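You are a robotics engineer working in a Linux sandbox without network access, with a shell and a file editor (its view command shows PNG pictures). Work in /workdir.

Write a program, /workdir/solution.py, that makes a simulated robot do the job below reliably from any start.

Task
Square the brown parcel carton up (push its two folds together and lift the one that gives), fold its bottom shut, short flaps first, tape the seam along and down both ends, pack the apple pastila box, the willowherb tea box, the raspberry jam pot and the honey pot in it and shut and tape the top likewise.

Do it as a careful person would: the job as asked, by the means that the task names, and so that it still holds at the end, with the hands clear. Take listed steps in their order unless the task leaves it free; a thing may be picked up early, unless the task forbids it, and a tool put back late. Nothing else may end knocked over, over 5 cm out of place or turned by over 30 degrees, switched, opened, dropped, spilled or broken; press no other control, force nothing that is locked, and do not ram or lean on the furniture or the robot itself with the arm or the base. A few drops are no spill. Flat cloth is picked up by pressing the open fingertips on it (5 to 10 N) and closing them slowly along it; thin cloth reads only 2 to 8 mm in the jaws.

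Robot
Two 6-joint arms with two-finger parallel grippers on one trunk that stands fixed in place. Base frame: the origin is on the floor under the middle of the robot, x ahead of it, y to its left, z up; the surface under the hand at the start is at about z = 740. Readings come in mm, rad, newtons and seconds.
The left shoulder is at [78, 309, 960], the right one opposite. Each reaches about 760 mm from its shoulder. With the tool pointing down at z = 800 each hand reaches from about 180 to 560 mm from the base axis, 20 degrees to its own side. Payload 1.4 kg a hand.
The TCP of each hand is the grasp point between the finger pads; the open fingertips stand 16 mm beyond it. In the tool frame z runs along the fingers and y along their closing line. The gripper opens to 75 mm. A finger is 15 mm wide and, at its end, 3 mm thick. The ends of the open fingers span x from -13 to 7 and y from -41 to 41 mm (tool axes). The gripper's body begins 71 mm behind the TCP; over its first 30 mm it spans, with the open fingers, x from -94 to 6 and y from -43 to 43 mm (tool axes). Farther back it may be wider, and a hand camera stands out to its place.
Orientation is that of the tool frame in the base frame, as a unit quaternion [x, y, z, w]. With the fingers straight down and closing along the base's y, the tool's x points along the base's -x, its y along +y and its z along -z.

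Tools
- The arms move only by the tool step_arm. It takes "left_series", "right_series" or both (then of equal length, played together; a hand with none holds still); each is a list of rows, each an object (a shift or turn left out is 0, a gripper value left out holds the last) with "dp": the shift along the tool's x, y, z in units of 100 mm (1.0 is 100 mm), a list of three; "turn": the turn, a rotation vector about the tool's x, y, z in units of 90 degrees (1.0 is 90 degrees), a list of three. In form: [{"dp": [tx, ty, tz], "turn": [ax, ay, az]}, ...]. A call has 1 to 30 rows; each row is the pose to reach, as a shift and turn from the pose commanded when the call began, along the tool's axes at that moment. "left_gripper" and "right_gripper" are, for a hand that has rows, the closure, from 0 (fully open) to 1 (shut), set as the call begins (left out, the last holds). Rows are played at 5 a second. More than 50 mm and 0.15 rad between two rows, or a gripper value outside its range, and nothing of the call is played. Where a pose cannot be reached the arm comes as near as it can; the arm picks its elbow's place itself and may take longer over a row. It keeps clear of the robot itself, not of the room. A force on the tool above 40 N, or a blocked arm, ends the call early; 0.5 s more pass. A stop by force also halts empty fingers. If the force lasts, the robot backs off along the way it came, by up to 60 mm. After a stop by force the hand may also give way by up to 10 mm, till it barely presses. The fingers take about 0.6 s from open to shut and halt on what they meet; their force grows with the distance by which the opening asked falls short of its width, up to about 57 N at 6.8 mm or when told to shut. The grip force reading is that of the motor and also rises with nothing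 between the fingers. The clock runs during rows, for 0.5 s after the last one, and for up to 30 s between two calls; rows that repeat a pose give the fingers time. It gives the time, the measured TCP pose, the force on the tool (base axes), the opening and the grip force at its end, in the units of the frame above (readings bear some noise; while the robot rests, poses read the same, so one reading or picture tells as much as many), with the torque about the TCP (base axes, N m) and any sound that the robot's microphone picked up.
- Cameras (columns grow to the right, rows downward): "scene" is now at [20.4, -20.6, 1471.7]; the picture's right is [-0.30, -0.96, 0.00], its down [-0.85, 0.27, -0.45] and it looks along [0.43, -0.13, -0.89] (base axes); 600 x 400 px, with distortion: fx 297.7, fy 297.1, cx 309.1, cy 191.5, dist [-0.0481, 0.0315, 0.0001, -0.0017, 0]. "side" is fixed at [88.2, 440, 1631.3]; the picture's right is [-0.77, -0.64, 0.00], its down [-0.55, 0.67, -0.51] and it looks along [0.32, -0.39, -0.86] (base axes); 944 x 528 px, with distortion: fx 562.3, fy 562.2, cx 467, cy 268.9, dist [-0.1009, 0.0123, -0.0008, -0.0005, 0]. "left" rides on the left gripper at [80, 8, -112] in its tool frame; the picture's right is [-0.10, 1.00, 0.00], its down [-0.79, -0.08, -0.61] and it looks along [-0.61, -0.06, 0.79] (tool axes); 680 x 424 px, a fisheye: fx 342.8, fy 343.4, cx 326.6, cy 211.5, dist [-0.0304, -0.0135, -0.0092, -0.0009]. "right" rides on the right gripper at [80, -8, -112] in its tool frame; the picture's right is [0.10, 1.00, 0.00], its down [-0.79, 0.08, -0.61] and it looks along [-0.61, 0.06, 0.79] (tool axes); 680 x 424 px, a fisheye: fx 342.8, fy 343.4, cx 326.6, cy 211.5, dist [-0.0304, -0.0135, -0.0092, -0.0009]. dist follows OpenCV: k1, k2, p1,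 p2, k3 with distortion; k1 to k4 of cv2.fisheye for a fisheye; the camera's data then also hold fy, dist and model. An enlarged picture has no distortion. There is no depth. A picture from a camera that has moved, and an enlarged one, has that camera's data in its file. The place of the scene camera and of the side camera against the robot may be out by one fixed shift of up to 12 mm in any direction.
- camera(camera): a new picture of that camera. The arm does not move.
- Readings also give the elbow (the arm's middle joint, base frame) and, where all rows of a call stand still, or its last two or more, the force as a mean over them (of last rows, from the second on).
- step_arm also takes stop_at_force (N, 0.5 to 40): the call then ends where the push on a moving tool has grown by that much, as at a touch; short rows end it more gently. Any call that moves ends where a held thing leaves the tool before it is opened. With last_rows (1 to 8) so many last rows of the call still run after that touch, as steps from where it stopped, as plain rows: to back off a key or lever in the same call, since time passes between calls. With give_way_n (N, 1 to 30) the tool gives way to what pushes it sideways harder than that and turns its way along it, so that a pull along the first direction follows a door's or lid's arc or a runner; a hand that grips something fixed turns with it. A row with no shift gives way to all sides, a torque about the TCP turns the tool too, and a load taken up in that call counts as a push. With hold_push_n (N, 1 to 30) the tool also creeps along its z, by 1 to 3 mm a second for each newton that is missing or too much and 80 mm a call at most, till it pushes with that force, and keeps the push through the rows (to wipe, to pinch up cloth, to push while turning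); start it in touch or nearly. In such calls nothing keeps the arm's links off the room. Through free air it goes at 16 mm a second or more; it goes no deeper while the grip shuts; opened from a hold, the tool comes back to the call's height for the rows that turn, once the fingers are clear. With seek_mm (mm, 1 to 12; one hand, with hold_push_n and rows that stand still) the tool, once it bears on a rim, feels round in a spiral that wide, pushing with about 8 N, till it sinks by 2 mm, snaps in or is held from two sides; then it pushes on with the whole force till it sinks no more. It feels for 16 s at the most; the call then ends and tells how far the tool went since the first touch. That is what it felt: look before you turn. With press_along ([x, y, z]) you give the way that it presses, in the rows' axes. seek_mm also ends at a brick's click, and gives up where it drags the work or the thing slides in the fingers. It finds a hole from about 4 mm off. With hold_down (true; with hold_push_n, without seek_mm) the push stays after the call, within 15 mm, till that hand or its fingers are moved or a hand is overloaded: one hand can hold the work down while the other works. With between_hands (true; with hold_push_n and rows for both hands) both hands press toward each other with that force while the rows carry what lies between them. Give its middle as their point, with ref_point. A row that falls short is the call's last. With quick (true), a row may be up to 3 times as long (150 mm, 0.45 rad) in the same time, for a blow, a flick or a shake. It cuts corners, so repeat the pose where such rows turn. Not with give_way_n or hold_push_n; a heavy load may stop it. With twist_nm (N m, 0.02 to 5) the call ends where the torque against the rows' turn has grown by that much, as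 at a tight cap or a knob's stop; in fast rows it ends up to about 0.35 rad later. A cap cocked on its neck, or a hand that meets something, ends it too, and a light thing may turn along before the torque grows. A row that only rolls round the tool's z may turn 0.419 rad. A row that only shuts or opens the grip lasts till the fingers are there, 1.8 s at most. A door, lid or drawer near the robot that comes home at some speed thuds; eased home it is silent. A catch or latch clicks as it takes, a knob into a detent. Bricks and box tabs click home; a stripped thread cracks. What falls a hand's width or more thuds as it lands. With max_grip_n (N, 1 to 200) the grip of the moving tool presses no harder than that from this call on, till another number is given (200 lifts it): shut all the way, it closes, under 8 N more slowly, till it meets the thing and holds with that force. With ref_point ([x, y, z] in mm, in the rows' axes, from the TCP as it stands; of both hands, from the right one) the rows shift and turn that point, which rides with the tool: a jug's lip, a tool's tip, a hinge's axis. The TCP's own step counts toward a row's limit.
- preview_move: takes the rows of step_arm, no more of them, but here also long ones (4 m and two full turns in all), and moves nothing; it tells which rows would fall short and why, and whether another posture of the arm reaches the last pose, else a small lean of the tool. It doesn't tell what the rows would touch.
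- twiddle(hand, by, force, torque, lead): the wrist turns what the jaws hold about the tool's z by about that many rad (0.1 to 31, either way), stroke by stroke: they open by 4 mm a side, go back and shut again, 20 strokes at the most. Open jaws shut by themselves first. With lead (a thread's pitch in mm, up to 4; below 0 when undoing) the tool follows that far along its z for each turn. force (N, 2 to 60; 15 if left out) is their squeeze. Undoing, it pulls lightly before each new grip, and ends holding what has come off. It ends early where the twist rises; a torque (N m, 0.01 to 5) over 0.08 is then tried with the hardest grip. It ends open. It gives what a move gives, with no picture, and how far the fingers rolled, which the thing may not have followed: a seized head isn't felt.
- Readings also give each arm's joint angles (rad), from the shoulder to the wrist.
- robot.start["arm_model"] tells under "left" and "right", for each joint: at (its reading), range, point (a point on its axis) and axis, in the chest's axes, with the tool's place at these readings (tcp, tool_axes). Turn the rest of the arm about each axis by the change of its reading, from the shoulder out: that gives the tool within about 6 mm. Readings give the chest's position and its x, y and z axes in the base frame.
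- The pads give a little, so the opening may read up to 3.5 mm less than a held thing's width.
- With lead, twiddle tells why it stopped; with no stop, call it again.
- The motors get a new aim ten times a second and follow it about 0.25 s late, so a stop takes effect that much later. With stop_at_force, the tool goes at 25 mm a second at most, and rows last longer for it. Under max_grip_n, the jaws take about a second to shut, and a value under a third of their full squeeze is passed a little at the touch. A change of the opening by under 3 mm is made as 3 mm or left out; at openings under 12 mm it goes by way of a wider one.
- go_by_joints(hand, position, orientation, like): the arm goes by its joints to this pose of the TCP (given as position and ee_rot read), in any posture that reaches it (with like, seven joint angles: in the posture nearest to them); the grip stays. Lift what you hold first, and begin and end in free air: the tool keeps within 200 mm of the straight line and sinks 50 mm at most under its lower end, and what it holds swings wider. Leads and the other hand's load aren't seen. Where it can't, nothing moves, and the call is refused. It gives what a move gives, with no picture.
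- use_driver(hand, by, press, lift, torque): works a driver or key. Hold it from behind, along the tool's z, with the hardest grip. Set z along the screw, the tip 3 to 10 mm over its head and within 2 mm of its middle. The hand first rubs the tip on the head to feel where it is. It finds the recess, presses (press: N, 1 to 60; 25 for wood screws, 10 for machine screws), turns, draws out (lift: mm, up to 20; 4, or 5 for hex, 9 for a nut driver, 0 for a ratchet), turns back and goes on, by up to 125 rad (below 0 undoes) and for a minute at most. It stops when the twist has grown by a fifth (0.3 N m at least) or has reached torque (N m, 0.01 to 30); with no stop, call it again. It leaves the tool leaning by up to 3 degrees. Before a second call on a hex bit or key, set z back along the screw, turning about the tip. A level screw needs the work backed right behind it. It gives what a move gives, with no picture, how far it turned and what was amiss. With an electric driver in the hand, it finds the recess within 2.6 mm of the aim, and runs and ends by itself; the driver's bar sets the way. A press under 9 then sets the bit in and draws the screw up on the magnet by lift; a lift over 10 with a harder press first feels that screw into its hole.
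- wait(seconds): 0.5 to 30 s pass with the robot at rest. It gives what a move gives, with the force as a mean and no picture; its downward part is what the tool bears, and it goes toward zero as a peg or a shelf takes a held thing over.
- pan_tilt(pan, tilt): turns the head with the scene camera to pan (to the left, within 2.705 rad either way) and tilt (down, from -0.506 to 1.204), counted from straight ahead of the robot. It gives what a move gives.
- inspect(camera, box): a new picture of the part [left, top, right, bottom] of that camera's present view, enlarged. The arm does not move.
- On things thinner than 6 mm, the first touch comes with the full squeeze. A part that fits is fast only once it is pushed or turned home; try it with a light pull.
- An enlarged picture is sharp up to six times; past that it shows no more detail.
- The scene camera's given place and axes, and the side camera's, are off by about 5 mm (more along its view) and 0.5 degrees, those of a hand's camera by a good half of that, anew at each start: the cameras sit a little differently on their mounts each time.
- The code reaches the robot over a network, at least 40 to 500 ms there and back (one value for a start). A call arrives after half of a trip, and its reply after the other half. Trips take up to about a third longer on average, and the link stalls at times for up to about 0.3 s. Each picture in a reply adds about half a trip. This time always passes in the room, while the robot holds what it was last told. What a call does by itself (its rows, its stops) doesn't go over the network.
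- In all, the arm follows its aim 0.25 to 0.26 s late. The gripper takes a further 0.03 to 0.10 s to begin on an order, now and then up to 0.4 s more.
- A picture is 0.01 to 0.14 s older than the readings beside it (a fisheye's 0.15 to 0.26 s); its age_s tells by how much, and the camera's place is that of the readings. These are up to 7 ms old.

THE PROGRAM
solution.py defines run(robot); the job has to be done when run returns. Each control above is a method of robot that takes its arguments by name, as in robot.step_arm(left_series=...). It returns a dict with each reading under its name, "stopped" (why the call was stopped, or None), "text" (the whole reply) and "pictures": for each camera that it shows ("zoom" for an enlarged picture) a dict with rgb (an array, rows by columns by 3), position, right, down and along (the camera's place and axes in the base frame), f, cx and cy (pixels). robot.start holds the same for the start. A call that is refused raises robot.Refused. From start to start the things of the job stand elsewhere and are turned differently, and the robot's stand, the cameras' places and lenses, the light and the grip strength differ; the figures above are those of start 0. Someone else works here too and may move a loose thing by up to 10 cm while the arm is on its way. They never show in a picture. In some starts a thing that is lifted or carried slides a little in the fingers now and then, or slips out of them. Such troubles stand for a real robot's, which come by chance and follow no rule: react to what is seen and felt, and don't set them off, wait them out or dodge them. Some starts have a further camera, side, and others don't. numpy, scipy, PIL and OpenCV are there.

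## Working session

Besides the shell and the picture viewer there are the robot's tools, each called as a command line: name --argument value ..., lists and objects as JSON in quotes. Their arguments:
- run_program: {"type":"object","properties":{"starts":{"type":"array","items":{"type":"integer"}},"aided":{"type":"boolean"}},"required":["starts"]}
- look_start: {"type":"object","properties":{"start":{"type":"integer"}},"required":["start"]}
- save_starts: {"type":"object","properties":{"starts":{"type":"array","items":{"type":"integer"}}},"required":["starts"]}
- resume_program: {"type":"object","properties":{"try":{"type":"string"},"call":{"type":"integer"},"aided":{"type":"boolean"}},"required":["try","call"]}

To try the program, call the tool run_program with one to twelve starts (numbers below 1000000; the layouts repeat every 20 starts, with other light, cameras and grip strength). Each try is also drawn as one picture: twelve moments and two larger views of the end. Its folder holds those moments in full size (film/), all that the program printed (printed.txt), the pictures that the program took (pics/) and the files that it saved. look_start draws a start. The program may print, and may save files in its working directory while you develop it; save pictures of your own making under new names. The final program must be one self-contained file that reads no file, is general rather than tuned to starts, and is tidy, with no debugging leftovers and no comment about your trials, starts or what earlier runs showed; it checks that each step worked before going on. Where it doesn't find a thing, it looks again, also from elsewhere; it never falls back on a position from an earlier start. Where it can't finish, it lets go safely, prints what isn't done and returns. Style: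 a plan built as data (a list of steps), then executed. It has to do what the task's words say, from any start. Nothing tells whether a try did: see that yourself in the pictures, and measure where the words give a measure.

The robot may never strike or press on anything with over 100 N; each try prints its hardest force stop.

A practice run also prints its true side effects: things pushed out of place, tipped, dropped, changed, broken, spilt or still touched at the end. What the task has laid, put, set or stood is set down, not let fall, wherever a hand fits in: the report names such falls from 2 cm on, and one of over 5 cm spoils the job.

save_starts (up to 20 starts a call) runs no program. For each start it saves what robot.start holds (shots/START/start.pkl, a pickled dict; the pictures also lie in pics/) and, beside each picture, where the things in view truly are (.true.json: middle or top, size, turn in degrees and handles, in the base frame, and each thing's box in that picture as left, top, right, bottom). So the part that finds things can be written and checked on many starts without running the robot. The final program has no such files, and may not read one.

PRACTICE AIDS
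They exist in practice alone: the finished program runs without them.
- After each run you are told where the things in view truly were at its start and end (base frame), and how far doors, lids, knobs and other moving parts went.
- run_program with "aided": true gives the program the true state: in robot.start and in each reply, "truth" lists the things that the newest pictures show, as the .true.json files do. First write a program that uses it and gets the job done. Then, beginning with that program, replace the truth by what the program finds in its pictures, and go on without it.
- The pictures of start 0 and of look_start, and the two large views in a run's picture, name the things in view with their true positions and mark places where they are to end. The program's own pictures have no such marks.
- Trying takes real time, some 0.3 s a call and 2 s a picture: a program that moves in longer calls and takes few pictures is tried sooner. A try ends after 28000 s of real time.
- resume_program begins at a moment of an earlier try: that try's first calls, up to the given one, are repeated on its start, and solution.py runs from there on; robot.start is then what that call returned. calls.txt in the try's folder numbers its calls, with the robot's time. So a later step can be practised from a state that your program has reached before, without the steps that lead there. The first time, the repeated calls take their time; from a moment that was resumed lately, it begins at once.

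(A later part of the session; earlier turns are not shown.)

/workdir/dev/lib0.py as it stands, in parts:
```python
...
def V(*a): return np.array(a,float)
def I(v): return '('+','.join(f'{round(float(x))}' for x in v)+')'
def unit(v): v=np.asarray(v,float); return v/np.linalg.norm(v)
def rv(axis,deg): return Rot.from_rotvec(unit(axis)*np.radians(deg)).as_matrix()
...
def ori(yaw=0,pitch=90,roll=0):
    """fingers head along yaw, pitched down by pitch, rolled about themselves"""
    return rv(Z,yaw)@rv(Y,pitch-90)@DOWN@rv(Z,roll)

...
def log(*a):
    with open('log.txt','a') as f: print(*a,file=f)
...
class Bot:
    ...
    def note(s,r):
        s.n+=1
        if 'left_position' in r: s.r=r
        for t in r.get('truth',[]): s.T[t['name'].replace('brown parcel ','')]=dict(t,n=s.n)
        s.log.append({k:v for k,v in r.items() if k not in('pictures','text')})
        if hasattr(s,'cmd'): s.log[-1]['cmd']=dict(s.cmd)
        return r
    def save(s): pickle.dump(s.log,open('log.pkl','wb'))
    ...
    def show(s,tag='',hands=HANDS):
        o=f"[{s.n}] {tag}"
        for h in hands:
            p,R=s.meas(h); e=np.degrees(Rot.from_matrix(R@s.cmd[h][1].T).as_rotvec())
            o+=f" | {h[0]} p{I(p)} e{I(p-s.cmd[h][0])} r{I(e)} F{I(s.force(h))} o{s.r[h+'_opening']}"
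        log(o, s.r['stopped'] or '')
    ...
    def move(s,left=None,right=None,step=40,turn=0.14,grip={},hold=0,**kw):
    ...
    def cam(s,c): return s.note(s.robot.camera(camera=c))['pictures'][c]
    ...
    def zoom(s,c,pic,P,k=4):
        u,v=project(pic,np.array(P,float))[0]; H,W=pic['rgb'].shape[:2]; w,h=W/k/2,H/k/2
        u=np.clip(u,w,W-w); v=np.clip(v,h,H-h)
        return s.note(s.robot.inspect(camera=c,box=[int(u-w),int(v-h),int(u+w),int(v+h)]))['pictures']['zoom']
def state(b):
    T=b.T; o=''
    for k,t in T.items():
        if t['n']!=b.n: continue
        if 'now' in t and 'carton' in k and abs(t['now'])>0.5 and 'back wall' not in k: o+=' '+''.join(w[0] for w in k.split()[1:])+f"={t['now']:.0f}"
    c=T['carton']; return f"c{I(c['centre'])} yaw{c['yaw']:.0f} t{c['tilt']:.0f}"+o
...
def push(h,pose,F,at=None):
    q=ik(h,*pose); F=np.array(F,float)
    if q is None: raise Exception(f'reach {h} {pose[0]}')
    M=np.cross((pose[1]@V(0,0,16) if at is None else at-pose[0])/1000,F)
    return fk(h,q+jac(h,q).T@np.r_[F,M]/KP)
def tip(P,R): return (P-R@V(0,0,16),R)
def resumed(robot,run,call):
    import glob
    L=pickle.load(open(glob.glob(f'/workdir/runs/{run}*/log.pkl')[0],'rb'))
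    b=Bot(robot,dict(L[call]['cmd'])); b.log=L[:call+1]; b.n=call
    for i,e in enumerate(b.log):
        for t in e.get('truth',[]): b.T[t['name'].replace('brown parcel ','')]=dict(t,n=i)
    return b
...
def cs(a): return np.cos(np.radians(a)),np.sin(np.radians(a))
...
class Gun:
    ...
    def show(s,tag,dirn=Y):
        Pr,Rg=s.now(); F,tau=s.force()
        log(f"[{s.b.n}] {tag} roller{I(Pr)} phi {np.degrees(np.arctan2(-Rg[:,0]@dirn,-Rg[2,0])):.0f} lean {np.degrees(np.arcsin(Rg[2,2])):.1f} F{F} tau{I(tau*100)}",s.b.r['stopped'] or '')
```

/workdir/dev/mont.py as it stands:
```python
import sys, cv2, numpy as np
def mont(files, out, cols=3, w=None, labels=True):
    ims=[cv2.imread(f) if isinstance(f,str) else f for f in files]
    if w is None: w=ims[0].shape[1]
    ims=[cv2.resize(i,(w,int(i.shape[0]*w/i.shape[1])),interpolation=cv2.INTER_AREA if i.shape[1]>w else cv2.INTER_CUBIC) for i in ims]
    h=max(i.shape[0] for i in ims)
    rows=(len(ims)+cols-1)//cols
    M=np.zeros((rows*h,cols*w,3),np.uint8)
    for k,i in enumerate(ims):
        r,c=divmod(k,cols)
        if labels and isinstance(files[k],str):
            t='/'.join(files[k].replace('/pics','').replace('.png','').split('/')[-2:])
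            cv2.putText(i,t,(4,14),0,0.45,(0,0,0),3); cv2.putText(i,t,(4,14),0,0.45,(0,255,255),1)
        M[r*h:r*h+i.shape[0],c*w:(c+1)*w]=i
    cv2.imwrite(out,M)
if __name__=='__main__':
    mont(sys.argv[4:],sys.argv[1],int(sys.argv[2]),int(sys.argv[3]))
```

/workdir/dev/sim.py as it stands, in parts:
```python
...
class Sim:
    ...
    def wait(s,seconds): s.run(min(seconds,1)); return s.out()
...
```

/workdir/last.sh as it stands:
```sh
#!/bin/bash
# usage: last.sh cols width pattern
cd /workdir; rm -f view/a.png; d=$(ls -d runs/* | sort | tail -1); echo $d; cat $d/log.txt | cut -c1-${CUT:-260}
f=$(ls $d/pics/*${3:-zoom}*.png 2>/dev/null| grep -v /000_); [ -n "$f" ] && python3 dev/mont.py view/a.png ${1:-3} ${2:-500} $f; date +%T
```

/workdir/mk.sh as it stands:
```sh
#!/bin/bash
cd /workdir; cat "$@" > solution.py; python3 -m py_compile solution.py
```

resume_program --try "018_start1" --call 27 --aided true

```text
start 1: the program ran to its end; ended at 83 s after 13 calls; force stops 0; side effects: none; picture: runs/026_start1/film.png
truly, at the start (base frame, mm): brown parcel carton middle [449.0, -173.0, 742.0], turned -90.0 degrees; apple pastila box middle [503.0, 98.0, 765.0], turned -104.0 degrees; brown parcel carton inside top [404.0, -173.0, 813.0], turned -90.0 degrees; willowherb tea box middle [584.0, 79.0, 783.0], turned -104.0 degrees; raspberry jam pot middle [428.0, 162.0, 785.0], turned -104.0 degrees; honey pot middle [407.0, 76.0, 785.0], turned -104.0 degrees; brown parcel carton left bottom flap middle [366.0, -143.0, 748.0], turned to 0.0 degrees (shut 90.0, open 0.0); brown parcel carton front bottom flap middle [362.0, -173.0, 742.0], turned to 0.0 degrees (shut 90.0, open 0.0); brown parcel carton left wall middle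 [449.0, -143.0, 748.0], turned to 2.0 degrees (shut 90.0, open 0.0); brown parcel carton back bottom flap middle [362.0, -313.0, 751.0], turned to 0.0 degrees (shut 90.0, open 0.0); brown parcel carton back wall middle [448.0, -313.0, 751.0], turned to 178.0 degrees (shut 90.0, open 0.0); brown parcel carton left top flap middle [531.0, -143.0, 748.0], turned to 0.0 degrees (shut 90.0, open 0.0); brown parcel carton front top flap middle [535.0, -174.0, 742.0], turned to 0.0 degrees (shut 90.0, open 0.0); brown parcel carton back top flap middle [535.0, -313.0, 751.0], turned to 0.0 degrees (shut 90.0, open 0.0); parcel goods board middle [495.0, 100.0, 744.0], turned -104.0 degrees
truly, at the end (base frame, mm): brown parcel carton middle [411.0, -299.0, 742.0], turned -92.0 degrees; apple pastila box middle [503.0, 98.0, 765.0], turned -104.0 degrees; brown parcel carton inside top [366.0, -298.0, 813.0], turned -92.0 degrees; willowherb tea box middle [584.0, 79.0, 783.0], turned -104.0 degrees; raspberry jam pot middle [428.0, 162.0, 785.0], turned -104.0 degrees; honey pot middle [407.0, 76.0, 785.0], turned -104.0 degrees; brown parcel carton back wall middle [411.0, -295.0, 885.0], turned to 88.6 degrees (shut 90.0, open 0.0); brown parcel carton back top flap middle [497.0, -298.0, 885.0], turned to 0.2 degrees (shut 90.0, open 0.0); brown parcel carton back bottom flap middle [324.0, -293.0, 885.0], turned to 0.2 degrees (shut 90.0, open 0.0); brown parcel carton right wall middle [408.0, -399.0, 814.0], turned to 91.4 degrees (shut 90.0, open 0.0); brown parcel carton right top flap middle [490.0, -401.0, 814.0], turned to -0.1 degrees (shut 90.0, open 0.0); brown parcel carton right bottom flap middle [325.0, -397.0, 814.0], turned to -0.1 degrees (shut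 90.0, open 0.0); brown parcel carton left bottom flap middle [331.0, -193.0, 814.0], turned to 0.0 degrees (shut 90.0, open 0.0); brown parcel carton left wall middle [414.0, -195.0, 814.0], turned to 91.4 degrees (shut 90.0, open 0.0); brown parcel carton left top flap middle [496.0, -198.0, 814.0], turned to 0.0 degrees (shut 90.0, open 0.0); brown parcel carton front top flap middle [497.0, -302.0, 742.0], turned to 0.1 degrees (shut 90.0, open 0.0)
truly, parts that move: brown parcel carton left bottom flap turns from 90 (shut) to 0 (open) degrees: 0 at the start, 0 to 0 on the way, 0 at the end; brown parcel carton front bottom flap turns from 90 (shut) to 0 (open) degrees: 0 at the start, 0 to 0 on the way, 0 at the end; brown parcel carton left wall turns from 90 (shut) to 0 (open) degrees: 2 at the start, 2 to 135 on the way, 91.4 at the end; brown parcel carton back bottom flap turns from 90 (shut) to 0 (open) degrees: 0 at the start, 0 to 0.2 on the way, 0.2 at the end; brown parcel carton back wall turns from 90 (shut) to 0 (open) degrees: 178 at the start, 45 to 178 on the way, 88.6 at the end; brown parcel carton left top flap turns from 90 (shut) to 0 (open) degrees: 0 at the start, 0 to 0 on the way, 0 at the end; brown parcel carton front top flap turns from 90 (shut) to 0 (open) degrees: 0 at the start, 0 to 0.1 on the way, 0.1 at the end; brown parcel carton back top flap turns from 90 (shut) to 0 (open) degrees: 0 at the start, 0 to 0.2 on the way, 0.2 at the end
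```

```bash
cd /workdir && CUT=200 ./last.sh 1 520
```

```text
runs/026_start1
[29]  | l p(432,-45,764) e(-5,8,-19) r(3,2,0) F(3,0,-2) o0.0 | r p(435,-290,897) e(2,-7,-1) r(-1,0,0) F(3,-3,1) o0.0 
c(441,-155,747) yaw-88 t3 lw=82 rw=82
[30]  | l p(428,-137,770) e(-3,17,-11) r(3,2,1) F(-2,3,0) o0.0 | r p(431,-380,900) e(0,-6,-1) r(-2,0,0) F(-4,0,0) o0.0 
c(437,-245,754) yaw-89 t5 lw=84 rw=84
c(439,-243,742) yaw-88 t0 lw=88 rw=88
[33] 130 | r p(430,-256,863) e(4,3,10) r(2,-1,0) F(0,0,3) o0.0 
c(439,-243,742) yaw-88 t0 lw=133 rw=133
[34] 90 | r p(428,-348,903) e(-1,1,1) r(0,0,0) F(-3,2,0) o0.0 
c(435,-238,742) yaw-90 t0 lw=79 rw=79
[35] 150 | r p(437,-221,860) e(15,1,43) r(4,-3,-1) F(-3,-4,18) o0.0 
c(442,-246,742) yaw-90 t0 lw=135 rw=135
[36] 90 | r p(422,-341,903) e(0,3,1) r(0,0,0) F(-3,1,-1) o0.0 
c(424,-266,742) yaw-91 t0 lw=87 rw=87
[37] 168 | r p(445,-221,851) e(33,14,76) r(10,-7,-1) F(-4,-6,30) o0.0 
c(454,-253,742) yaw-91 t0 lw=135 rw=135
[38] 90 | r p(409,-348,902) e(-1,5,1) r(1,0,0) F(-4,0,-1) o0.0 
c(411,-299,742) yaw-92 t0 lw=95 rw=95
c(411,-299,742) yaw-92 t0 lw=91 rw=91
09:17:04
```

View /workdir/view/a.png

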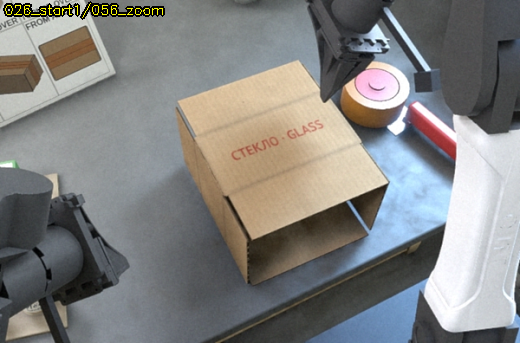

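```bash
cd /workdir
cat >> dev/lib0.py <<'EOF'
def boxframe(b):
    """centre and axes (u to left wall, v front->back, w to top) of the squared carton from truth"""
    T={k[7:]:V(*t.get('centre',t.get('top'))) for k,t in b.T.items() if t['n']==b.n and k.startswith('carton')}
    M={'':(0,-71.75,0),'back wall':(0,71.75,0),'left wall':(101.75,0,0),'right wall':(-101.75,0,0),'inside':(0,0,-44.5)}
    ks=[k for k in M if k in T]; A=np.array([M[k] for k in ks],float); B=np.array([T[k] for k in ks])
    R=Rot.align_vectors(B-B.mean(0),A-A.mean(0))[0].as_matrix()
    return B.mean(0)-R@A.mean(0),R
def bstate(b):
    C,R=boxframe(b); return f'C{I(C)} u{I(R[:,0]*100)} w{I(R[:,2]*100)} '+' '.join(state(b).split()[3:])
EOF
cat > dev/e15.py <<'EOF'
def run(robot):
    b=resumed(robot,'026',39); p=b.cam('scene')
    RL=ori(-60,40,-45); RR=rv(X,35)@ori(0,70)
    C,R=boxframe(b); log(bstate(b))
    def axle(P,u,F=0,gap=0):
        return dict(left=push('left',tip(P+u*(103.5+gap),RL),-u*F),right=push('right',tip(P-u*(103.5+gap),RR),u*F))
    P=C-R[:,2]*30; u=R[:,0]
    b.move(**axle(P+Z*110,u,0,30))
    b.move(**axle(P-Z*5,u,0,25),step=25); b.show()
    b.move(**axle(P-Z*3,u,0,-6),step=10); b.show()
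    b.move(**axle(P,u,3),step=10); b.show(); log(bstate(b))
    b.move(**axle(P+Z*25,u,3),step=10); b.show(); log(bstate(b))
    P=V(420,-210,740+100)
    b.move(**axle(P,Y,3),step=15); b.show(); log(bstate(b))
    b.move(**axle(P+Z*80,Y,3),step=15); b.show(); log(bstate(b))
    b.move(**axle(P+Z*80,Y,2),step=15); b.show(); log(bstate(b))
    b.zoom('scene',p,P,2.0)
    b.save()
EOF
./mk.sh dev/lib0.py dev/e15.py; python3 dev/dry.py 1 026 39 2>&1 | tail -3 | cut -c1-200
```

```text
dry ok
```

resume_program --try "026_start1" --call 39 --aided true

```text
start 1: the program ran to its end; ended at 95 s after 10 calls; force stops 0; side effects: parcel right is still touched; parcel left is still touched; picture: runs/027_start1/film.png
truly, at the start (base frame, mm): brown parcel carton middle [449.0, -173.0, 742.0], turned -90.0 degrees; apple pastila box middle [503.0, 98.0, 765.0], turned -104.0 degrees; brown parcel carton inside top [404.0, -173.0, 813.0], turned -90.0 degrees; willowherb tea box middle [584.0, 79.0, 783.0], turned -104.0 degrees; raspberry jam pot middle [428.0, 162.0, 785.0], turned -104.0 degrees; honey pot middle [407.0, 76.0, 785.0], turned -104.0 degrees; brown parcel carton left bottom flap middle [366.0, -143.0, 748.0], turned to 0.0 degrees (shut 90.0, open 0.0); brown parcel carton front bottom flap middle [362.0, -173.0, 742.0], turned to 0.0 degrees (shut 90.0, open 0.0); brown parcel carton left wall middle [449.0, -143.0, 748.0], turned to 2.0 degrees (shut 90.0, open 0.0); brown parcel carton back bottom flap middle [362.0, -313.0, 751.0], turned to 0.0 degrees (shut 90.0, open 0.0); brown parcel carton back wall middle [448.0, -313.0, 751.0], turned to 178.0 degrees (shut 90.0, open 0.0); brown parcel carton left top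 flap middle [531.0, -143.0, 748.0], turned to 0.0 degrees (shut 90.0, open 0.0); brown parcel carton front top flap middle [535.0, -174.0, 742.0], turned to 0.0 degrees (shut 90.0, open 0.0); brown parcel carton back top flap middle [535.0, -313.0, 751.0], turned to 0.0 degrees (shut 90.0, open 0.0); parcel goods board middle [495.0, 100.0, 744.0], turned -104.0 degrees
truly, at the end (base frame, mm): brown parcel carton middle [386.0, -201.0, 835.0], turned -87.0 degrees; apple pastila box middle [503.0, 98.0, 765.0], turned -104.0 degrees; brown parcel carton inside top [407.0, -195.0, 917.0], turned -87.0 degrees; willowherb tea box middle [584.0, 79.0, 783.0], turned -104.0 degrees; raspberry jam pot middle [428.0, 162.0, 785.0], turned -104.0 degrees; honey pot middle [407.0, 76.0, 785.0], turned -104.0 degrees; brown parcel carton right bottom flap middle [387.0, -309.0, 950.0], turned to -0.1 degrees (shut 90.0, open 0.0); brown parcel carton left bottom flap middle [376.0, -106.0, 938.0], turned to 0.0 degrees (shut 90.0, open 0.0); brown parcel carton right wall middle [444.0, -309.0, 890.0], turned to 79.2 degrees (shut 90.0, open 0.0); brown parcel carton left wall middle [432.0, -106.0, 878.0], turned to 79.2 degrees (shut 90.0, open 0.0); brown parcel carton right top flap middle [500.0, -310.0, 830.0], turned to -0.1 degrees (shut 90.0, open 0.0); brown parcel carton left top flap middle [489.0, -107.0, 819.0], turned to 0.0 degrees (shut 90.0, open 0.0); brown parcel carton back bottom flap middle [430.0, -215.0, 996.0], turned to 0.2 degrees (shut 90.0, open 0.0); brown parcel carton back wall middle [490.0, -215.0, 933.0], turned to 100.8 degrees (shut 90.0, open 0.0); brown parcel carton front bottom flap middle [327.0, -200.0, 898.0], turned to 0.0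 degrees (shut 90.0, open 0.0); brown parcel carton back top flap middle [549.0, -215.0, 871.0], turned to 0.2 degrees (shut 90.0, open 0.0)
truly, parts that move: brown parcel carton left bottom flap turns from 90 (shut) to 0 (open) degrees: 0 at the start, 0 to 0 on the way, 0 at the end; brown parcel carton front bottom flap turns from 90 (shut) to 0 (open) degrees: 0 at the start, 0 to 0 on the way, 0 at the end; brown parcel carton left wall turns from 90 (shut) to 0 (open) degrees: 2 at the start, 2 to 135 on the way, 79.2 at the end; brown parcel carton back bottom flap turns from 90 (shut) to 0 (open) degrees: 0 at the start, 0 to 0.2 on the way, 0.2 at the end; brown parcel carton back wall turns from 90 (shut) to 0 (open) degrees: 178 at the start, 45 to 178 on the way, 100.8 at the end; brown parcel carton left top flap turns from 90 (shut) to 0 (open) degrees: 0 at the start, 0 to 0 on the way, 0 at the end; brown parcel carton front top flap turns from 90 (shut) to 0 (open) degrees: 0 at the start, 0 to 0 on the way, 0 at the end; brown parcel carton back top flap turns from 90 (shut) to 0 (open) degrees: 0 at the start, 0 to 0.2 on the way, 0.2 at the end
```

```bash
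cd /workdir && CUT=200 ./last.sh 1 520
```

```text
runs/027_start1
C(411,-297,814) u(3,100,-1) w(100,-3,0) rw=91 lw=91
[42]  | l p(384,-158,827) e(5,-1,9) r(0,0,0) F(-1,1,1) o0.0 | r p(374,-438,826) e(2,-5,4) r(-1,0,0) F(-1,0,1) o0.0 
[43]  | l p(383,-181,823) e(5,7,3) r(0,0,0) F(-2,4,0) o0.0 | r p(374,-411,819) e(2,-9,-5) r(-1,0,0) F(1,-2,-1) o0.0 
[44]  | l p(382,-182,824) e(8,15,-13) r(3,1,2) F(0,4,0) o0.0 | r p(372,-409,820) e(4,-16,-11) r(-4,-1,0) F(0,-3,-1) o0.0 
C(413,-295,814) u(3,100,1) w(100,-3,0) rw=87 lw=87
[45]  | l p(379,-178,833) e(5,19,-29) r(4,1,2) F(0,2,-2) o0.0 | r p(367,-405,844) e(-1,-12,-12) r(-3,1,0) F(0,-2,-2) o0.0 
C(408,-290,828) u(5,100,-5) w(100,-5,-6) rw=84 lw=84
[46]  | l p(411,-96,839) e(0,13,-23) r(4,2,2) F(2,0,-2) o0.0 | r p(415,-322,849) e(5,-13,-7) r(-2,-1,-1) F(2,-4,-1) o0.0 
C(448,-205,832) u(-1,100,-2) w(99,1,-11) rw=80 lw=80
[47]  | l p(411,-94,915) e(1,14,-25) r(4,2,2) F(0,4,-2) o0.0 | r p(414,-321,924) e(3,-12,-12) r(-2,0,-1) F(0,-2,-2) o0.0 
C(438,-205,884) u(0,100,-3) w(70,-2,-72) rw=80 lw=80
[48]  | l p(412,-94,916) e(0,10,-21) r(3,2,1) F(0,2,-1) o0.0 | r p(414,-322,925) e(2,-8,-10) r(-2,0,-1) F(0,-1,-2) o0.0 
C(438,-205,884) u(0,100,-3) w(68,-2,-73) rw=79 lw=79
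09:19:52
```

View /workdir/view/a.png

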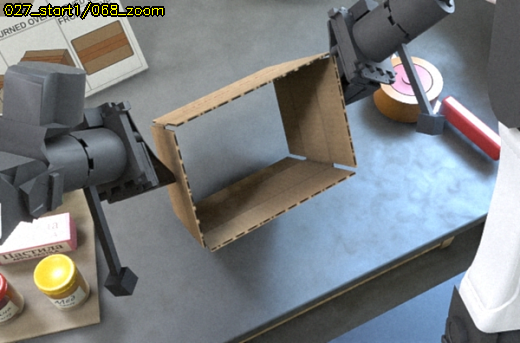

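```bash
cd /workdir && cat > dev/e16.py <<'EOF'
def run(robot):
    b=resumed(robot,'027',49); p=b.cam('scene')
    RL=ori(-60,40,-45); RR=rv(X,35)@ori(0,70)
    def axle(P,u,F=0,gap=0):
        return dict(left=push('left',tip(P+u*(103.5+gap),RL),-u*F),right=push('right',tip(P-u*(103.5+gap),RR),u*F))
    b.move(**axle(V(390,-210,950),Y,2.5),step=15); log(bstate(b))
    b.move(**axle(V(390,-210,908),Y,2.5),step=10); b.show(); log(bstate(b))
    b.move(**axle(V(440,-210,888),Y,2.5),step=8); b.show(); log(bstate(b))
    b.move(**axle(V(440,-210,888),Y,0,25),step=10); b.show(); b.cam('scene'); log(bstate(b))
    C,R=boxframe(b); u=R[:,0]; RL=ori(-60,52,-45); RR=rv(X,30)@ori(0,65)
    def short(a,r,off=4):
        c,s=cs(a); d=101.75-r*s+off*c; z=47+r*c+off*s
        return tip(C+u*d+Z*z,RL),tip(C-u*d+Z*z,RR)
    def go(L,**k): b.move(left=[l[0] for l in L],right=[l[1] for l in L],**k)
    go([short(0,45,25)])
    go([short(a,50,0) for a in range(0,91,15)],step=12); b.show(90); log(bstate(b))
    go([short(a,50) for a in (60,30,10)],step=20); log(b.r['clock'],bstate(b))
    b.note(robot.wait(seconds=10)); log(b.r['clock'],bstate(b))
    go([short(a,52,0) for a in range(30,141,22)],step=12); b.show(140); log(bstate(b))
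    b.zoom('scene',p,C+Z*50,2.0)
    go([short(a,50) for a in (90,60,30)],step=20); log(b.r['clock'],bstate(b))
    b.note(robot.wait(seconds=20)); log(b.r['clock'],bstate(b))
    b.zoom('scene',p,C+Z*50,2.0)
    b.save()
EOF
./mk.sh dev/lib0.py dev/e16.py; python3 dev/dry.py 1 027 49 2>&1 | tail -3 | cut -c1-200
```

```text
dry ok
```

resume_program --try "027_start1" --call 49 --aided true

```text
start 1: the program ran to its end; ended at 147 s after 15 calls; force stops 0; side effects: none; picture: runs/028_start1/film.png
truly, at the start (base frame, mm): brown parcel carton middle [449.0, -173.0, 742.0], turned -90.0 degrees; apple pastila box middle [503.0, 98.0, 765.0], turned -104.0 degrees; brown parcel carton inside top [404.0, -173.0, 813.0], turned -90.0 degrees; willowherb tea box middle [584.0, 79.0, 783.0], turned -104.0 degrees; raspberry jam pot middle [428.0, 162.0, 785.0], turned -104.0 degrees; honey pot middle [407.0, 76.0, 785.0], turned -104.0 degrees; brown parcel carton left bottom flap middle [366.0, -143.0, 748.0], turned to 0.0 degrees (shut 90.0, open 0.0); brown parcel carton front bottom flap middle [362.0, -173.0, 742.0], turned to 0.0 degrees (shut 90.0, open 0.0); brown parcel carton left wall middle [449.0, -143.0, 748.0], turned to 2.0 degrees (shut 90.0, open 0.0); brown parcel carton back bottom flap middle [362.0, -313.0, 751.0], turned to 0.0 degrees (shut 90.0, open 0.0); brown parcel carton back wall middle [448.0, -313.0, 751.0], turned to 178.0 degrees (shut 90.0, open 0.0); brown parcel carton left top flap middle [531.0, -143.0, 748.0], turned to 0.0 degrees (shut 90.0, open 0.0); brown parcel carton front top flap middle [535.0, -174.0, 742.0], turned to 0.0 degrees (shut 90.0, open 0.0); brown parcel carton back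 top flap middle [535.0, -313.0, 751.0], turned to 0.0 degrees (shut 90.0, open 0.0); parcel goods board middle [495.0, 100.0, 744.0], turned -104.0 degrees
truly, at the end (base frame, mm): brown parcel carton middle [429.0, -258.0, 861.0], turned -20.0 degrees; apple pastila box middle [503.0, 98.0, 765.0], turned -104.0 degrees; brown parcel carton inside top [454.0, -190.0, 906.0], turned -20.0 degrees; willowherb tea box middle [584.0, 79.0, 783.0], turned -104.0 degrees; raspberry jam pot middle [428.0, 162.0, 785.0], turned -104.0 degrees; honey pot middle [407.0, 76.0, 785.0], turned -104.0 degrees; brown parcel carton front bottom flap middle [429.0, -258.0, 948.0], turned to 0.3 degrees (shut 90.0, open 0.0); brown parcel carton left bottom flap middle [386.0, -174.0, 944.0], turned to 1.5 degrees (shut 90.0, open 0.0); brown parcel carton left wall middle [386.0, -173.0, 861.0], turned to 62.7 degrees (shut 90.0, open 0.0); brown parcel carton back bottom flap middle [533.0, -158.0, 948.0], turned to -0.9 degrees (shut 90.0, open 0.0); brown parcel carton right bottom flap middle [576.0, -243.0, 944.0], turned to 1.3 degrees (shut 90.0, open 0.0); brown parcel carton back wall middle [533.0, -159.0, 861.0], turned to 117.3 degrees (shut 90.0, open 0.0); brown parcel carton right wall middle [577.0, -244.0, 861.0], turned to 62.7 degrees (shut 90.0, open 0.0); brown parcel carton left top flap middle [386.0, -173.0, 779.0], turned to 0.0 degrees (shut 90.0, open 0.0); brown parcel carton front top flap middle [429.0, -258.0, 775.0], turned to -0.9 degrees (shut 90.0, open 0.0); brown parcel carton back top flap middle [533.0, -160.0, 775.0], turned to 1.2 degrees (shut 90.0, open 0.0)
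truly, parts that move: brown parcel carton left bottom flap turns from 90 (shut) to 0 (open) degrees: 0 at the start, 0 to 3 on the way, 1.5 at the end; brown parcel carton front bottom flap turns from 90 (shut) to 0 (open) degrees: 0 at the start, -1.4 to 0.3 on the way, 0.3 at the end; brown parcel carton left wall turns from 90 (shut) to 0 (open) degrees: 2 at the start, 2 to 91.4 on the way, 62.7 at the end; brown parcel carton back bottom flap turns from 90 (shut) to 0 (open) degrees: 0 at the start, -1.4 to 0.2 on the way, -0.9 at the end; brown parcel carton back wall turns from 90 (shut) to 0 (open) degrees: 178 at the start, 88.6 to 178 on the way, 117.3 at the end; brown parcel carton left top flap turns from 90 (shut) to 0 (open) degrees: 0 at the start, 0 to 0 on the way, 0 at the end; brown parcel carton front top flap turns from 90 (shut) to 0 (open) degrees: 0 at the start, -1.5 to 0.1 on the way, -0.9 at the end; brown parcel carton back top flap turns from 90 (shut) to 0 (open) degrees: 0 at the start, -0.5 to 2.1 on the way, 1.2 at the end
```

```bash
cd /workdir && CUT=200 ./last.sh 2 520
```

```text
runs/028_start1
C(383,-206,899) u(-5,100,0) w(-24,-1,-97) rw=75 lw=75
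[52]  | l p(388,-101,935) e(7,6,7) r(1,-1,1) F(0,0,1) o0.0 | r p(385,-320,927) e(4,-8,3) r(-3,-1,0) F(-1,-1,1) o0.0 
C(391,-206,861) u(-10,99,-4) w(-1,-4,-100) rbf=2 lbf=3 rw=70 lw=70
[53]  | l p(430,-107,916) e(-1,1,9) r(0,0,0) F(-3,3,1) o0.0 | r p(429,-314,904) e(-2,-3,1) r(0,0,0) F(-2,0,0) o0.0 
C(423,-203,861) u(-16,98,-7) w(-2,-7,-100) rbf=1 lbf=2 rw=59 lw=59 btf=2
[54]  | l p(434,-75,891) e(0,-4,-7) r(0,1,0) F(1,-2,-1) o0.0 | r p(434,-344,902) e(-1,3,2) r(0,0,0) F(-1,1,0) o0.0 
C(422,-204,861) u(-16,99,-4) w(-1,-5,-100) rbf=1 lbf=2 rw=68 lw=68 btf=2
[57] 90 | l p(415,-138,928) e(6,6,9) r(0,-1,1) F(2,2,1) o0.0 | r p(427,-270,927) e(4,-8,4) r(-2,-1,-1) F(1,-2,2) o0.0 
C(427,-197,861) u(-57,81,-15) w(-3,-20,-98) rbf=2 lbf=2 rw=33 lw=33 bbf=-1 fbf=-1 ftf=-1
109.1 C(445,-215,861) u(-83,55,-6) w(3,-5,-100) rbf=1 lbf=2 rw=63 lw=63 bbf=-1 fbf=-1 ftf=-1
119.8 C(445,-215,861) u(-83,55,-6) w(3,-5,-100) rbf=1 lbf=2 rw=63 lw=63 bbf=-1 fbf=-1 ftf=-1
[60] 140 | l p(422,-144,916) e(16,-16,38) r(-5,-5,0) F(1,2,6) o0.0 | r p(428,-264,923) e(2,14,39) r(6,-3,1) F(-6,-3,14) o0.0 
C(463,-202,861) u(-93,36,-12) w(8,-13,-99) rbf=1 lbf=2 rw=41 lw=41 bbf=-1 ftf=-2
125.4 C(476,-205,861) u(-87,48,-6) w(4,-5,-100) rbf=1 lbf=2 rw=63 lw=63 bbf=-1 btf=1 ftf=-1
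146.1 C(476,-205,861) u(-87,48,-6) w(4,-5,-100) rbf=1 lbf=2 rw=63 lw=63 bbf=-1 btf=1 ftf=-1
09:22:12
```

View /workdir/view/a.png

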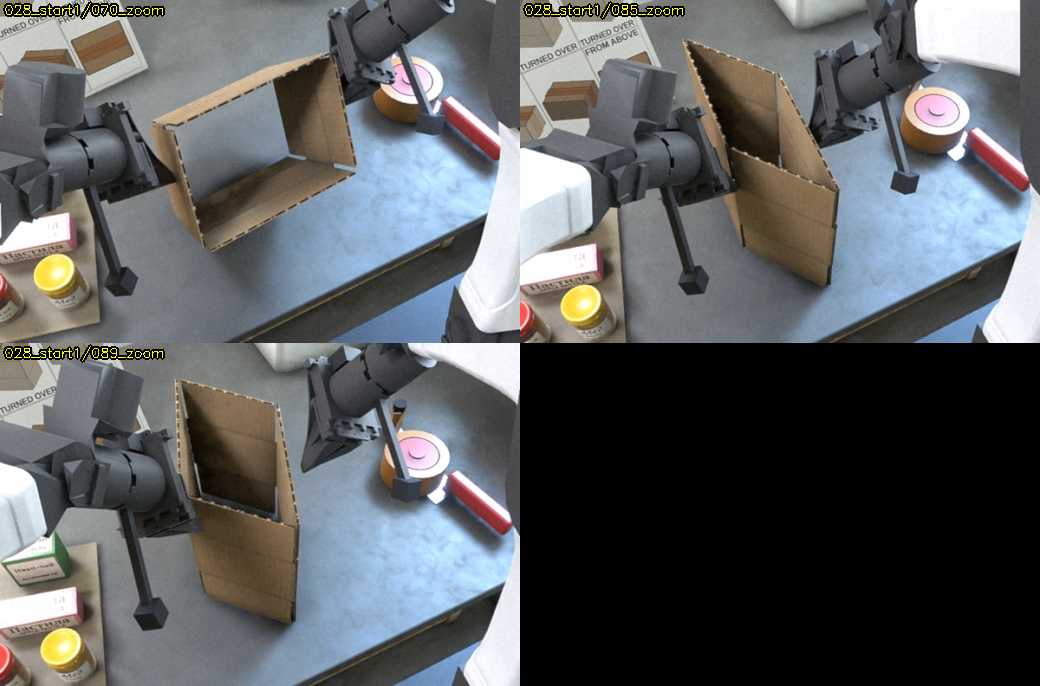

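```bash
cd /workdir
cat >> dev/lib0.py <<'EOF'
def walls(b):
    T={k[7:]:V(*t.get('centre',t.get('top'))) for k,t in b.T.items() if t['n']==b.n and k.startswith('carton')}
    C=(T['left wall']+T['right wall'])/2 if 'left wall' in T and 'right wall' in T else (T['']+T['back wall'])/2
    u=unit(T['left wall']-C if 'left wall' in T else C-T['right wall']); v=unit(C-T[''])
    return C,u,v,unit(np.cross(u,v))
def bstate(b):
    C,u,v,w=walls(b); return f'C{I(C)} u{I(u*100)} w{I(w*100)} '+' '.join(sorted(state(b).split()[3:]))
def aim(z,y):
    z=unit(z); y=unit(y-z*(z@y)); return np.c_[np.cross(y,z),y,z]
EOF
cat > dev/e17.py <<'EOF'
def run(robot):
    b=resumed(robot,'028',55); p=b.cam('scene')
    C,u,v,w=walls(b); 
    def short(a,r,off=4,u=Y):
        Q=rv(Z,np.degrees(np.arctan2(-u[0],u[1]))); RL=Q@ori(-90,52); RR=Q@rv(Y,-10)@ori(90,55)
        c,s=cs(a); d=101.75-r*s+off*c; z=47+r*c+off*s
        return tip(C+u*d+Z*z,RL),tip(C-u*d+Z*z,RR)
    def go(L,**k): b.move(left=[l[0] for l in L],right=[l[1] for l in L],**k)
    go([short(0,52,45,u)],grip=dict(left=.15,right=.15))
    go([short(0,52,3,u)],step=10); b.show(); log(bstate(b))
    go([short(10,52,0,u)],step=10); b.show(); log(bstate(b))
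    for a in (25,45,70,90):
        go([short(a,52,0)],step=12); b.show(a); log(bstate(b))
    b.zoom('scene',p,C+Z*50,2.0)
    if b.T['carton left bottom flap']['now']>40:
        go([short(a,50) for a in (60,30,10)],step=20); log(b.r['clock'],bstate(b))
        b.note(robot.wait(seconds=10)); log(b.r['clock'],bstate(b))
        go([short(a,52,0) for a in range(30,141,22)],step=12,grip=dict(left=.7,right=.7)); b.show(140); log(bstate(b))
        go([short(a,50) for a in (90,60,30)],step=20); log(b.r['clock'],bstate(b))
        b.note(robot.wait(seconds=20)); log(b.r['clock'],bstate(b))
        b.zoom('scene',p,C+Z*50,2.0)
    b.save()
EOF
./mk.sh dev/lib0.py dev/e17.py; python3 dev/dry.py 1 028 55 2>&1 | tail -3 | cut -c1-200
```

```text
    if margin(h,p,R)<0.0: s.save(); raise Exception(f'reach {h} {p} {ik(h,p,R)}')
                                    ^^^^^^^^^^^^^^^^^^^^^^^^^^^^^^^^^^^^^^^^^^^^^
Exception: reach right [ 457.7 -356.3  957.4] [-0.3  0.6  1.1  1.6  0.9 -1.9]
```

```bash
cd /workdir && sed -i 's/rv(Y,-10)@ori(90,55)/rv(Y,-24)@ori(90,58)/; s/short(0,52/short(0,48/g; s/short(10,52/short(10,48/; s/short(a,52/short(a,48/g' dev/e17.py; ./mk.sh dev/lib0.py dev/e17.py; python3 dev/dry.py 1 028 55 2>&1 | tail -3 | cut -c1-200
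```

```text
    if margin(h,p,R)<0.0: s.save(); raise Exception(f'reach {h} {p} {ik(h,p,R)}')
                                    ^^^^^^^^^^^^^^^^^^^^^^^^^^^^^^^^^^^^^^^^^^^^^
Exception: reach right [ 459.  -358.2  963.9] [-0.3  0.4  1.5  1.3  0.9 -2.2]
```

resume_program --try "028_start1" --call 55 --aided true

```text
start 1: the program crashed; ended at 103 s after 1 calls; force stops 0; side effects: none; picture: runs/029_start1/film.png
truly, at the start (base frame, mm): brown parcel carton middle [449.0, -173.0, 742.0], turned -90.0 degrees; apple pastila box middle [503.0, 98.0, 765.0], turned -104.0 degrees; brown parcel carton inside top [404.0, -173.0, 813.0], turned -90.0 degrees; willowherb tea box middle [584.0, 79.0, 783.0], turned -104.0 degrees; raspberry jam pot middle [428.0, 162.0, 785.0], turned -104.0 degrees; honey pot middle [407.0, 76.0, 785.0], turned -104.0 degrees; brown parcel carton left bottom flap middle [366.0, -143.0, 748.0], turned to 0.0 degrees (shut 90.0, open 0.0); brown parcel carton front bottom flap middle [362.0, -173.0, 742.0], turned to 0.0 degrees (shut 90.0, open 0.0); brown parcel carton left wall middle [449.0, -143.0, 748.0], turned to 2.0 degrees (shut 90.0, open 0.0); brown parcel carton back bottom flap middle [362.0, -313.0, 751.0], turned to 0.0 degrees (shut 90.0, open 0.0); brown parcel carton back wall middle [448.0, -313.0, 751.0], turned to 178.0 degrees (shut 90.0, open 0.0); brown parcel carton left top flap middle [531.0, -143.0, 748.0], turned to 0.0 degrees (shut 90.0, open 0.0); brown parcel carton front top flap middle [535.0, -174.0, 742.0], turned to 0.0 degrees (shut 90.0, open 0.0); brown parcel carton back top flap middle [535.0, -313.0, 751.0], turned to 0.0 degrees (shut 90.0, open 0.0);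 parcel goods board middle [495.0, 100.0, 744.0], turned -104.0 degrees
truly, at the end (base frame, mm): brown parcel carton middle [351.0, -202.0, 861.0], turned -73.0 degrees; apple pastila box middle [503.0, 98.0, 765.0], turned -104.0 degrees; brown parcel carton inside top [420.0, -182.0, 906.0], turned -73.0 degrees; willowherb tea box middle [584.0, 79.0, 783.0], turned -104.0 degrees; raspberry jam pot middle [428.0, 162.0, 785.0], turned -104.0 degrees; honey pot middle [407.0, 76.0, 785.0], turned -104.0 degrees; brown parcel carton right wall middle [451.0, -306.0, 861.0], turned to 67.6 degrees (shut 90.0, open 0.0); brown parcel carton right bottom flap middle [451.0, -305.0, 944.0], turned to 1.4 degrees (shut 90.0, open 0.0); brown parcel carton left wall middle [394.0, -111.0, 861.0], turned to 67.6 degrees (shut 90.0, open 0.0); brown parcel carton left bottom flap middle [394.0, -112.0, 944.0], turned to 1.5 degrees (shut 90.0, open 0.0); brown parcel carton left top flap middle [394.0, -111.0, 779.0], turned to 0.0 degrees (shut 90.0, open 0.0); brown parcel carton right top flap middle [451.0, -306.0, 779.0], turned to -0.1 degrees (shut 90.0, open 0.0); brown parcel carton back wall middle [494.0, -215.0, 861.0], turned to 112.4 degrees (shut 90.0, open 0.0); brown parcel carton back bottom flap middle [494.0, -215.0, 948.0], turned to 0.2 degrees (shut 90.0, open 0.0); brown parcel carton front bottom flap middle [351.0, -202.0, 948.0], turned to 0.0 degrees (shut 90.0, open 0.0); brown parcel carton back top flap middle [493.0, -215.0, 775.0], turned to 1.5 degrees (shut 90.0, open 0.0)
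truly, parts that move: brown parcel carton left bottom flap turns from 90 (shut) to 0 (open) degrees: 0 at the start, 0 to 3 on the way, 1.5 at the end; brown parcel carton front bottom flap turns from 90 (shut) to 0 (open) degrees: 0 at the start, 0 to 0 on the way, 0 at the end; brown parcel carton left wall turns from 90 (shut) to 0 (open) degrees: 2 at the start, 2 to 79.2 on the way, 67.6 at the end; brown parcel carton back bottom flap turns from 90 (shut) to 0 (open) degrees: 0 at the start, 0 to 0.2 on the way, 0.2 at the end; brown parcel carton back wall turns from 90 (shut) to 0 (open) degrees: 178 at the start, 100.8 to 178 on the way, 112.4 at the end; brown parcel carton left top flap turns from 90 (shut) to 0 (open) degrees: 0 at the start, 0 to 0 on the way, 0 at the end; brown parcel carton front top flap turns from 90 (shut) to 0 (open) degrees: 0 at the start, 0 to 0.1 on the way, 0.1 at the end; brown parcel carton back top flap turns from 90 (shut) to 0 (open) degrees: 0 at the start, 0 to 2.1 on the way, 1.5 at the end
Traceback (most recent call last):
  File "solution.py", line 211, in run
    go([short(0,48,45,u)],grip=dict(left=.15,right=.15))
    ~~^^^^^^^^^^^^^^^^^^^^^^^^^^^^^^^^^^^^^^^^^^^^^^^^^^
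  File "solution.py", line 210, in go
    def go(L,**k): b.move(left=[l[0] for l in L],right=[l[1] for l in L],**k)
                   ~~~~~~^^^^^^^^^^^^^^^^^^^^^^^^^^^^^^^^^^^^^^^^^^^^^^^^^^^^
  File "solution.py", line 92, in move
    if margin(h,p,R)<0.0: s.save(); raise Exception(f'reach {h} {p} {ik(h,p,R)}')
                                    ^^^^^^^^^^^^^^^^^^^^^^^^^^^^^^^^^^^^^^^^^^^^^
Exception: reach right [ 459.  -358.2  963.9] [-0.3  0.4  1.5  1.3  0.9 -2.2]
```

```bash
cd /workdir && sed -i 's#^f=.*#f=$(ls $d/pics/*${3:-zoom}*.png 2>/dev/null| grep -v /000_ | tail -${N:-12}); [ -n "$f" ] \&\& python3 dev/mont.py view/a.png ${1:-3} ${2:-500} $f; date +%T#' last.sh; N=2 CUT=200 ./last.sh 2 520
```

```text
runs/029_start1
09:23:27cat: runs/029_start1/log.txt: No such file or directory
```

View /workdir/view/a.png

```text
The path /workdir/view/a.png does not exist. Please provide a valid path.
```

```bash
cd /workdir && cat > dev/e17.py <<'EOF'
def run(robot):
    b=resumed(robot,'028',55); p=b.cam('scene')
    C,u,v,w=walls(b); 
    def short(a,r,off=4,u=Y,v=X):
        Q=rv(Z,np.degrees(np.arctan2(v[1],v[0]))); RL=Q@ori(-90,52); RR=Q@rv(Y,-18)@ori(90,55,180) if a<=90 else rv(X,25)@ori(0,68)
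        c,s=cs(a); d=101.75-r*s+off*c; z=47+r*c+off*s
        return tip(C+u*d+Z*z,RL),tip(C-u*d+Z*z,RR)
    def go(L,**k): b.move(left=[l[0] for l in L],right=[l[1] for l in L],**k)
    go([short(0,48,45,u,v)],grip=dict(left=.15,right=.15))
    go([short(0,48,3,u,v)],step=10); b.show(); log(bstate(b))
    go([short(10,48,0,u,v)],step=10); b.show(); log(bstate(b))
    for a in (25,45,70,90):
        go([short(a,48,0)],step=12); b.show(a); log(bstate(b))
    b.zoom('scene',p,C+Z*50,2.0)
    if b.T['carton left bottom flap']['now']>40 or not hasattr(robot,'twiddle'):
        go([short(a,50) for a in (60,30,10)],step=20); log(b.r['clock'],bstate(b))
        b.note(robot.wait(seconds=10)); log(b.r['clock'],bstate(b))
        go([short(a,52,0) for a in range(30,141,22)],step=12,grip=dict(left=.9,right=.9)); b.show(140); log(bstate(b))
        go([short(a,50) for a in (91,60,30)],step=20); log(b.r['clock'],bstate(b))
        b.note(robot.wait(seconds=20)); log(b.r['clock'],bstate(b))
        b.zoom('scene',p,C+Z*50,2.0)
    b.save()
EOF
./mk.sh dev/lib0.py dev/e17.py; python3 dev/dry.py 1 028 55 2>&1 | tail -3 | cut -c1-200
```

```text
dry ok
```

resume_program --try "028_start1" --call 55 --aided true

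```text
start 1: the program ran to its end; ended at 114 s after 9 calls; force stops 0; side effects: parcel back bottom is still touched; parcel right bottom is still touched; parcel left bottom is still touched; picture: runs/030_start1/film.png
truly, at the start (base frame, mm): brown parcel carton middle [449.0, -173.0, 742.0], turned -90.0 degrees; apple pastila box middle [503.0, 98.0, 765.0], turned -104.0 degrees; brown parcel carton inside top [404.0, -173.0, 813.0], turned -90.0 degrees; willowherb tea box middle [584.0, 79.0, 783.0], turned -104.0 degrees; raspberry jam pot middle [428.0, 162.0, 785.0], turned -104.0 degrees; honey pot middle [407.0, 76.0, 785.0], turned -104.0 degrees; brown parcel carton left bottom flap middle [366.0, -143.0, 748.0], turned to 0.0 degrees (shut 90.0, open 0.0); brown parcel carton front bottom flap middle [362.0, -173.0, 742.0], turned to 0.0 degrees (shut 90.0, open 0.0); brown parcel carton left wall middle [449.0, -143.0, 748.0], turned to 2.0 degrees (shut 90.0, open 0.0); brown parcel carton back bottom flap middle [362.0, -313.0, 751.0], turned to 0.0 degrees (shut 90.0, open 0.0); brown parcel carton back wall middle [448.0, -313.0, 751.0], turned to 178.0 degrees (shut 90.0, open 0.0); brown parcel carton left top flap middle [531.0, -143.0, 748.0], turned to 0.0 degrees (shut 90.0, open 0.0); brown parcel carton front top flap middle [535.0, -174.0, 742.0], turned to 0.0 degrees (shut 90.0, open 0.0); brown parcel carton back top flap middle [535.0, -313.0, 751.0], turned to 0.0 degrees (shut 90.0, open 0.0); parcel goods board middle [495.0, 100.0, 744.0], turned -104.0 degrees
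truly, at the end (base frame, mm): brown parcel carton middle [346.0, -237.0, 861.0], turned -18.0 degrees; apple pastila box middle [503.0, 98.0, 765.0], turned -104.0 degrees; brown parcel carton inside top [368.0, -169.0, 906.0], turned -18.0 degrees; willowherb tea box middle [584.0, 79.0, 783.0], turned -104.0 degrees; raspberry jam pot middle [428.0, 162.0, 785.0], turned -104.0 degrees; honey pot middle [407.0, 76.0, 785.0], turned -104.0 degrees; brown parcel carton back bottom flap middle [479.0, -187.0, 948.0], turned to -0.4 degrees (shut 90.0, open 0.0); brown parcel carton right bottom flap middle [508.0, -244.0, 944.0], turned to 2.0 degrees (shut 90.0, open 0.0); brown parcel carton front bottom flap middle [346.0, -238.0, 948.0], turned to -1.4 degrees (shut 90.0, open 0.0); brown parcel carton back wall middle [479.0, -188.0, 861.0], turned to 142.8 degrees (shut 90.0, open 0.0); brown parcel carton right wall middle [508.0, -245.0, 861.0], turned to 37.2 degrees (shut 90.0, open 0.0); brown parcel carton left bottom flap middle [317.0, -182.0, 944.0], turned to 3.1 degrees (shut 90.0, open 0.0); brown parcel carton left wall middle [317.0, -180.0, 861.0], turned to 37.2 degrees (shut 90.0, open 0.0); brown parcel carton right top flap middle [508.0, -245.0, 779.0], turned to -0.1 degrees (shut 90.0, open 0.0); brown parcel carton front top flap middle [346.0, -238.0, 775.0], turned to -0.3 degrees (shut 90.0, open 0.0); brown parcel carton back top flap middle [479.0, -188.0, 775.0], turned to 0.3 degrees (shut 90.0, open 0.0)
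truly, parts that move: brown parcel carton left bottom flap turns from 90 (shut) to 0 (open) degrees: 0 at the start, 0 to 3.9 on the way, 3.1 at the end; brown parcel carton front bottom flap turns from 90 (shut) to 0 (open) degrees: 0 at the start, -1.4 to 0 on the way, -1.4 at the end; brown parcel carton left wall turns from 90 (shut) to 0 (open) degrees: 2 at the start, 2 to 67.8 on the way, 37.2 at the end; brown parcel carton back bottom flap turns from 90 (shut) to 0 (open) degrees: 0 at the start, -0.4 to 0.2 on the way, -0.4 at the end; brown parcel carton back wall turns from 90 (shut) to 0 (open) degrees: 178 at the start, 112.2 to 178 on the way, 142.8 at the end; brown parcel carton left top flap turns from 90 (shut) to 0 (open) degrees: 0 at the start, 0 to 0 on the way, 0 at the end; brown parcel carton front top flap turns from 90 (shut) to 0 (open) degrees: 0 at the start, -0.3 to 0 on the way, -0.3 at the end; brown parcel carton back top flap turns from 90 (shut) to 0 (open) degrees: 0 at the start, 0 to 1.5 on the way, 0.3 at the end
```

```bash
cd /workdir && N=2 CUT=200 ./last.sh 2 520
```

```text
runs/030_start1
[58]  | l p(395,-95,972) e(1,4,3) r(0,0,0) F(-4,4,-2) o63.8 | r p(448,-321,966) e(1,-3,-2) r(0,0,0) F(1,-2,0) o63.6 
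C(424,-208,861) u(-31,95,0) w(0,0,-100) btf=2 lbf=2 lw=68 rbf=2 rw=68
[59]  | l p(399,-101,969) e(2,8,1) r(1,0,1) F(-4,5,-2) o63.8 | r p(446,-313,964) e(3,-6,-3) r(0,0,0) F(1,-2,0) o63.6 
C(421,-206,861) u(-45,89,0) w(0,0,-100) btf=1 lbf=3 lw=60 rbf=2 rw=60
[60] 25 | l p(419,-113,966) e(-4,4,2) r(0,0,0) F(-6,4,-2) o63.8 | r p(424,-305,960) e(6,-6,-4) r(-1,0,-1) F(3,-2,0) o63.6 
C(404,-212,862) u(-63,77,0) w(1,1,-100) btf=1 lbf=3 lw=53 rbf=1 rw=53
[61] 45 | l p(421,-122,957) e(-1,9,2) r(1,1,0) F(-3,3,1) o64.0 | r p(422,-292,951) e(4,-7,-3) r(-1,0,-1) F(2,-2,0) o63.6 
C(391,-210,861) u(-73,68,0) w(0,0,-100) btf=1 fbf=-1 lbf=4 lw=46 rbf=2 rw=46
[62] 70 | l p(419,-135,952) e(-4,7,14) r(0,0,0) F(-2,5,2) o64.0 | r p(427,-283,938) e(9,-8,1) r(-1,-1,-1) F(2,-3,1) o63.6 
C(393,-210,861) u(-80,60,0) w(0,0,-100) btf=1 fbf=-1 lbf=4 lw=36 rbf=3 rw=36
[63] 90 | l p(421,-142,932) e(-2,3,12) r(-1,0,0) F(-2,2,0) o64.0 | r p(424,-276,926) e(6,-5,5) r(-1,-2,0) F(0,-1,1) o63.8 
C(412,-212,861) u(-95,32,0) w(0,0,-100) fbf=-1 lbf=3 lw=37 rbf=2 rw=37
09:24:58
```

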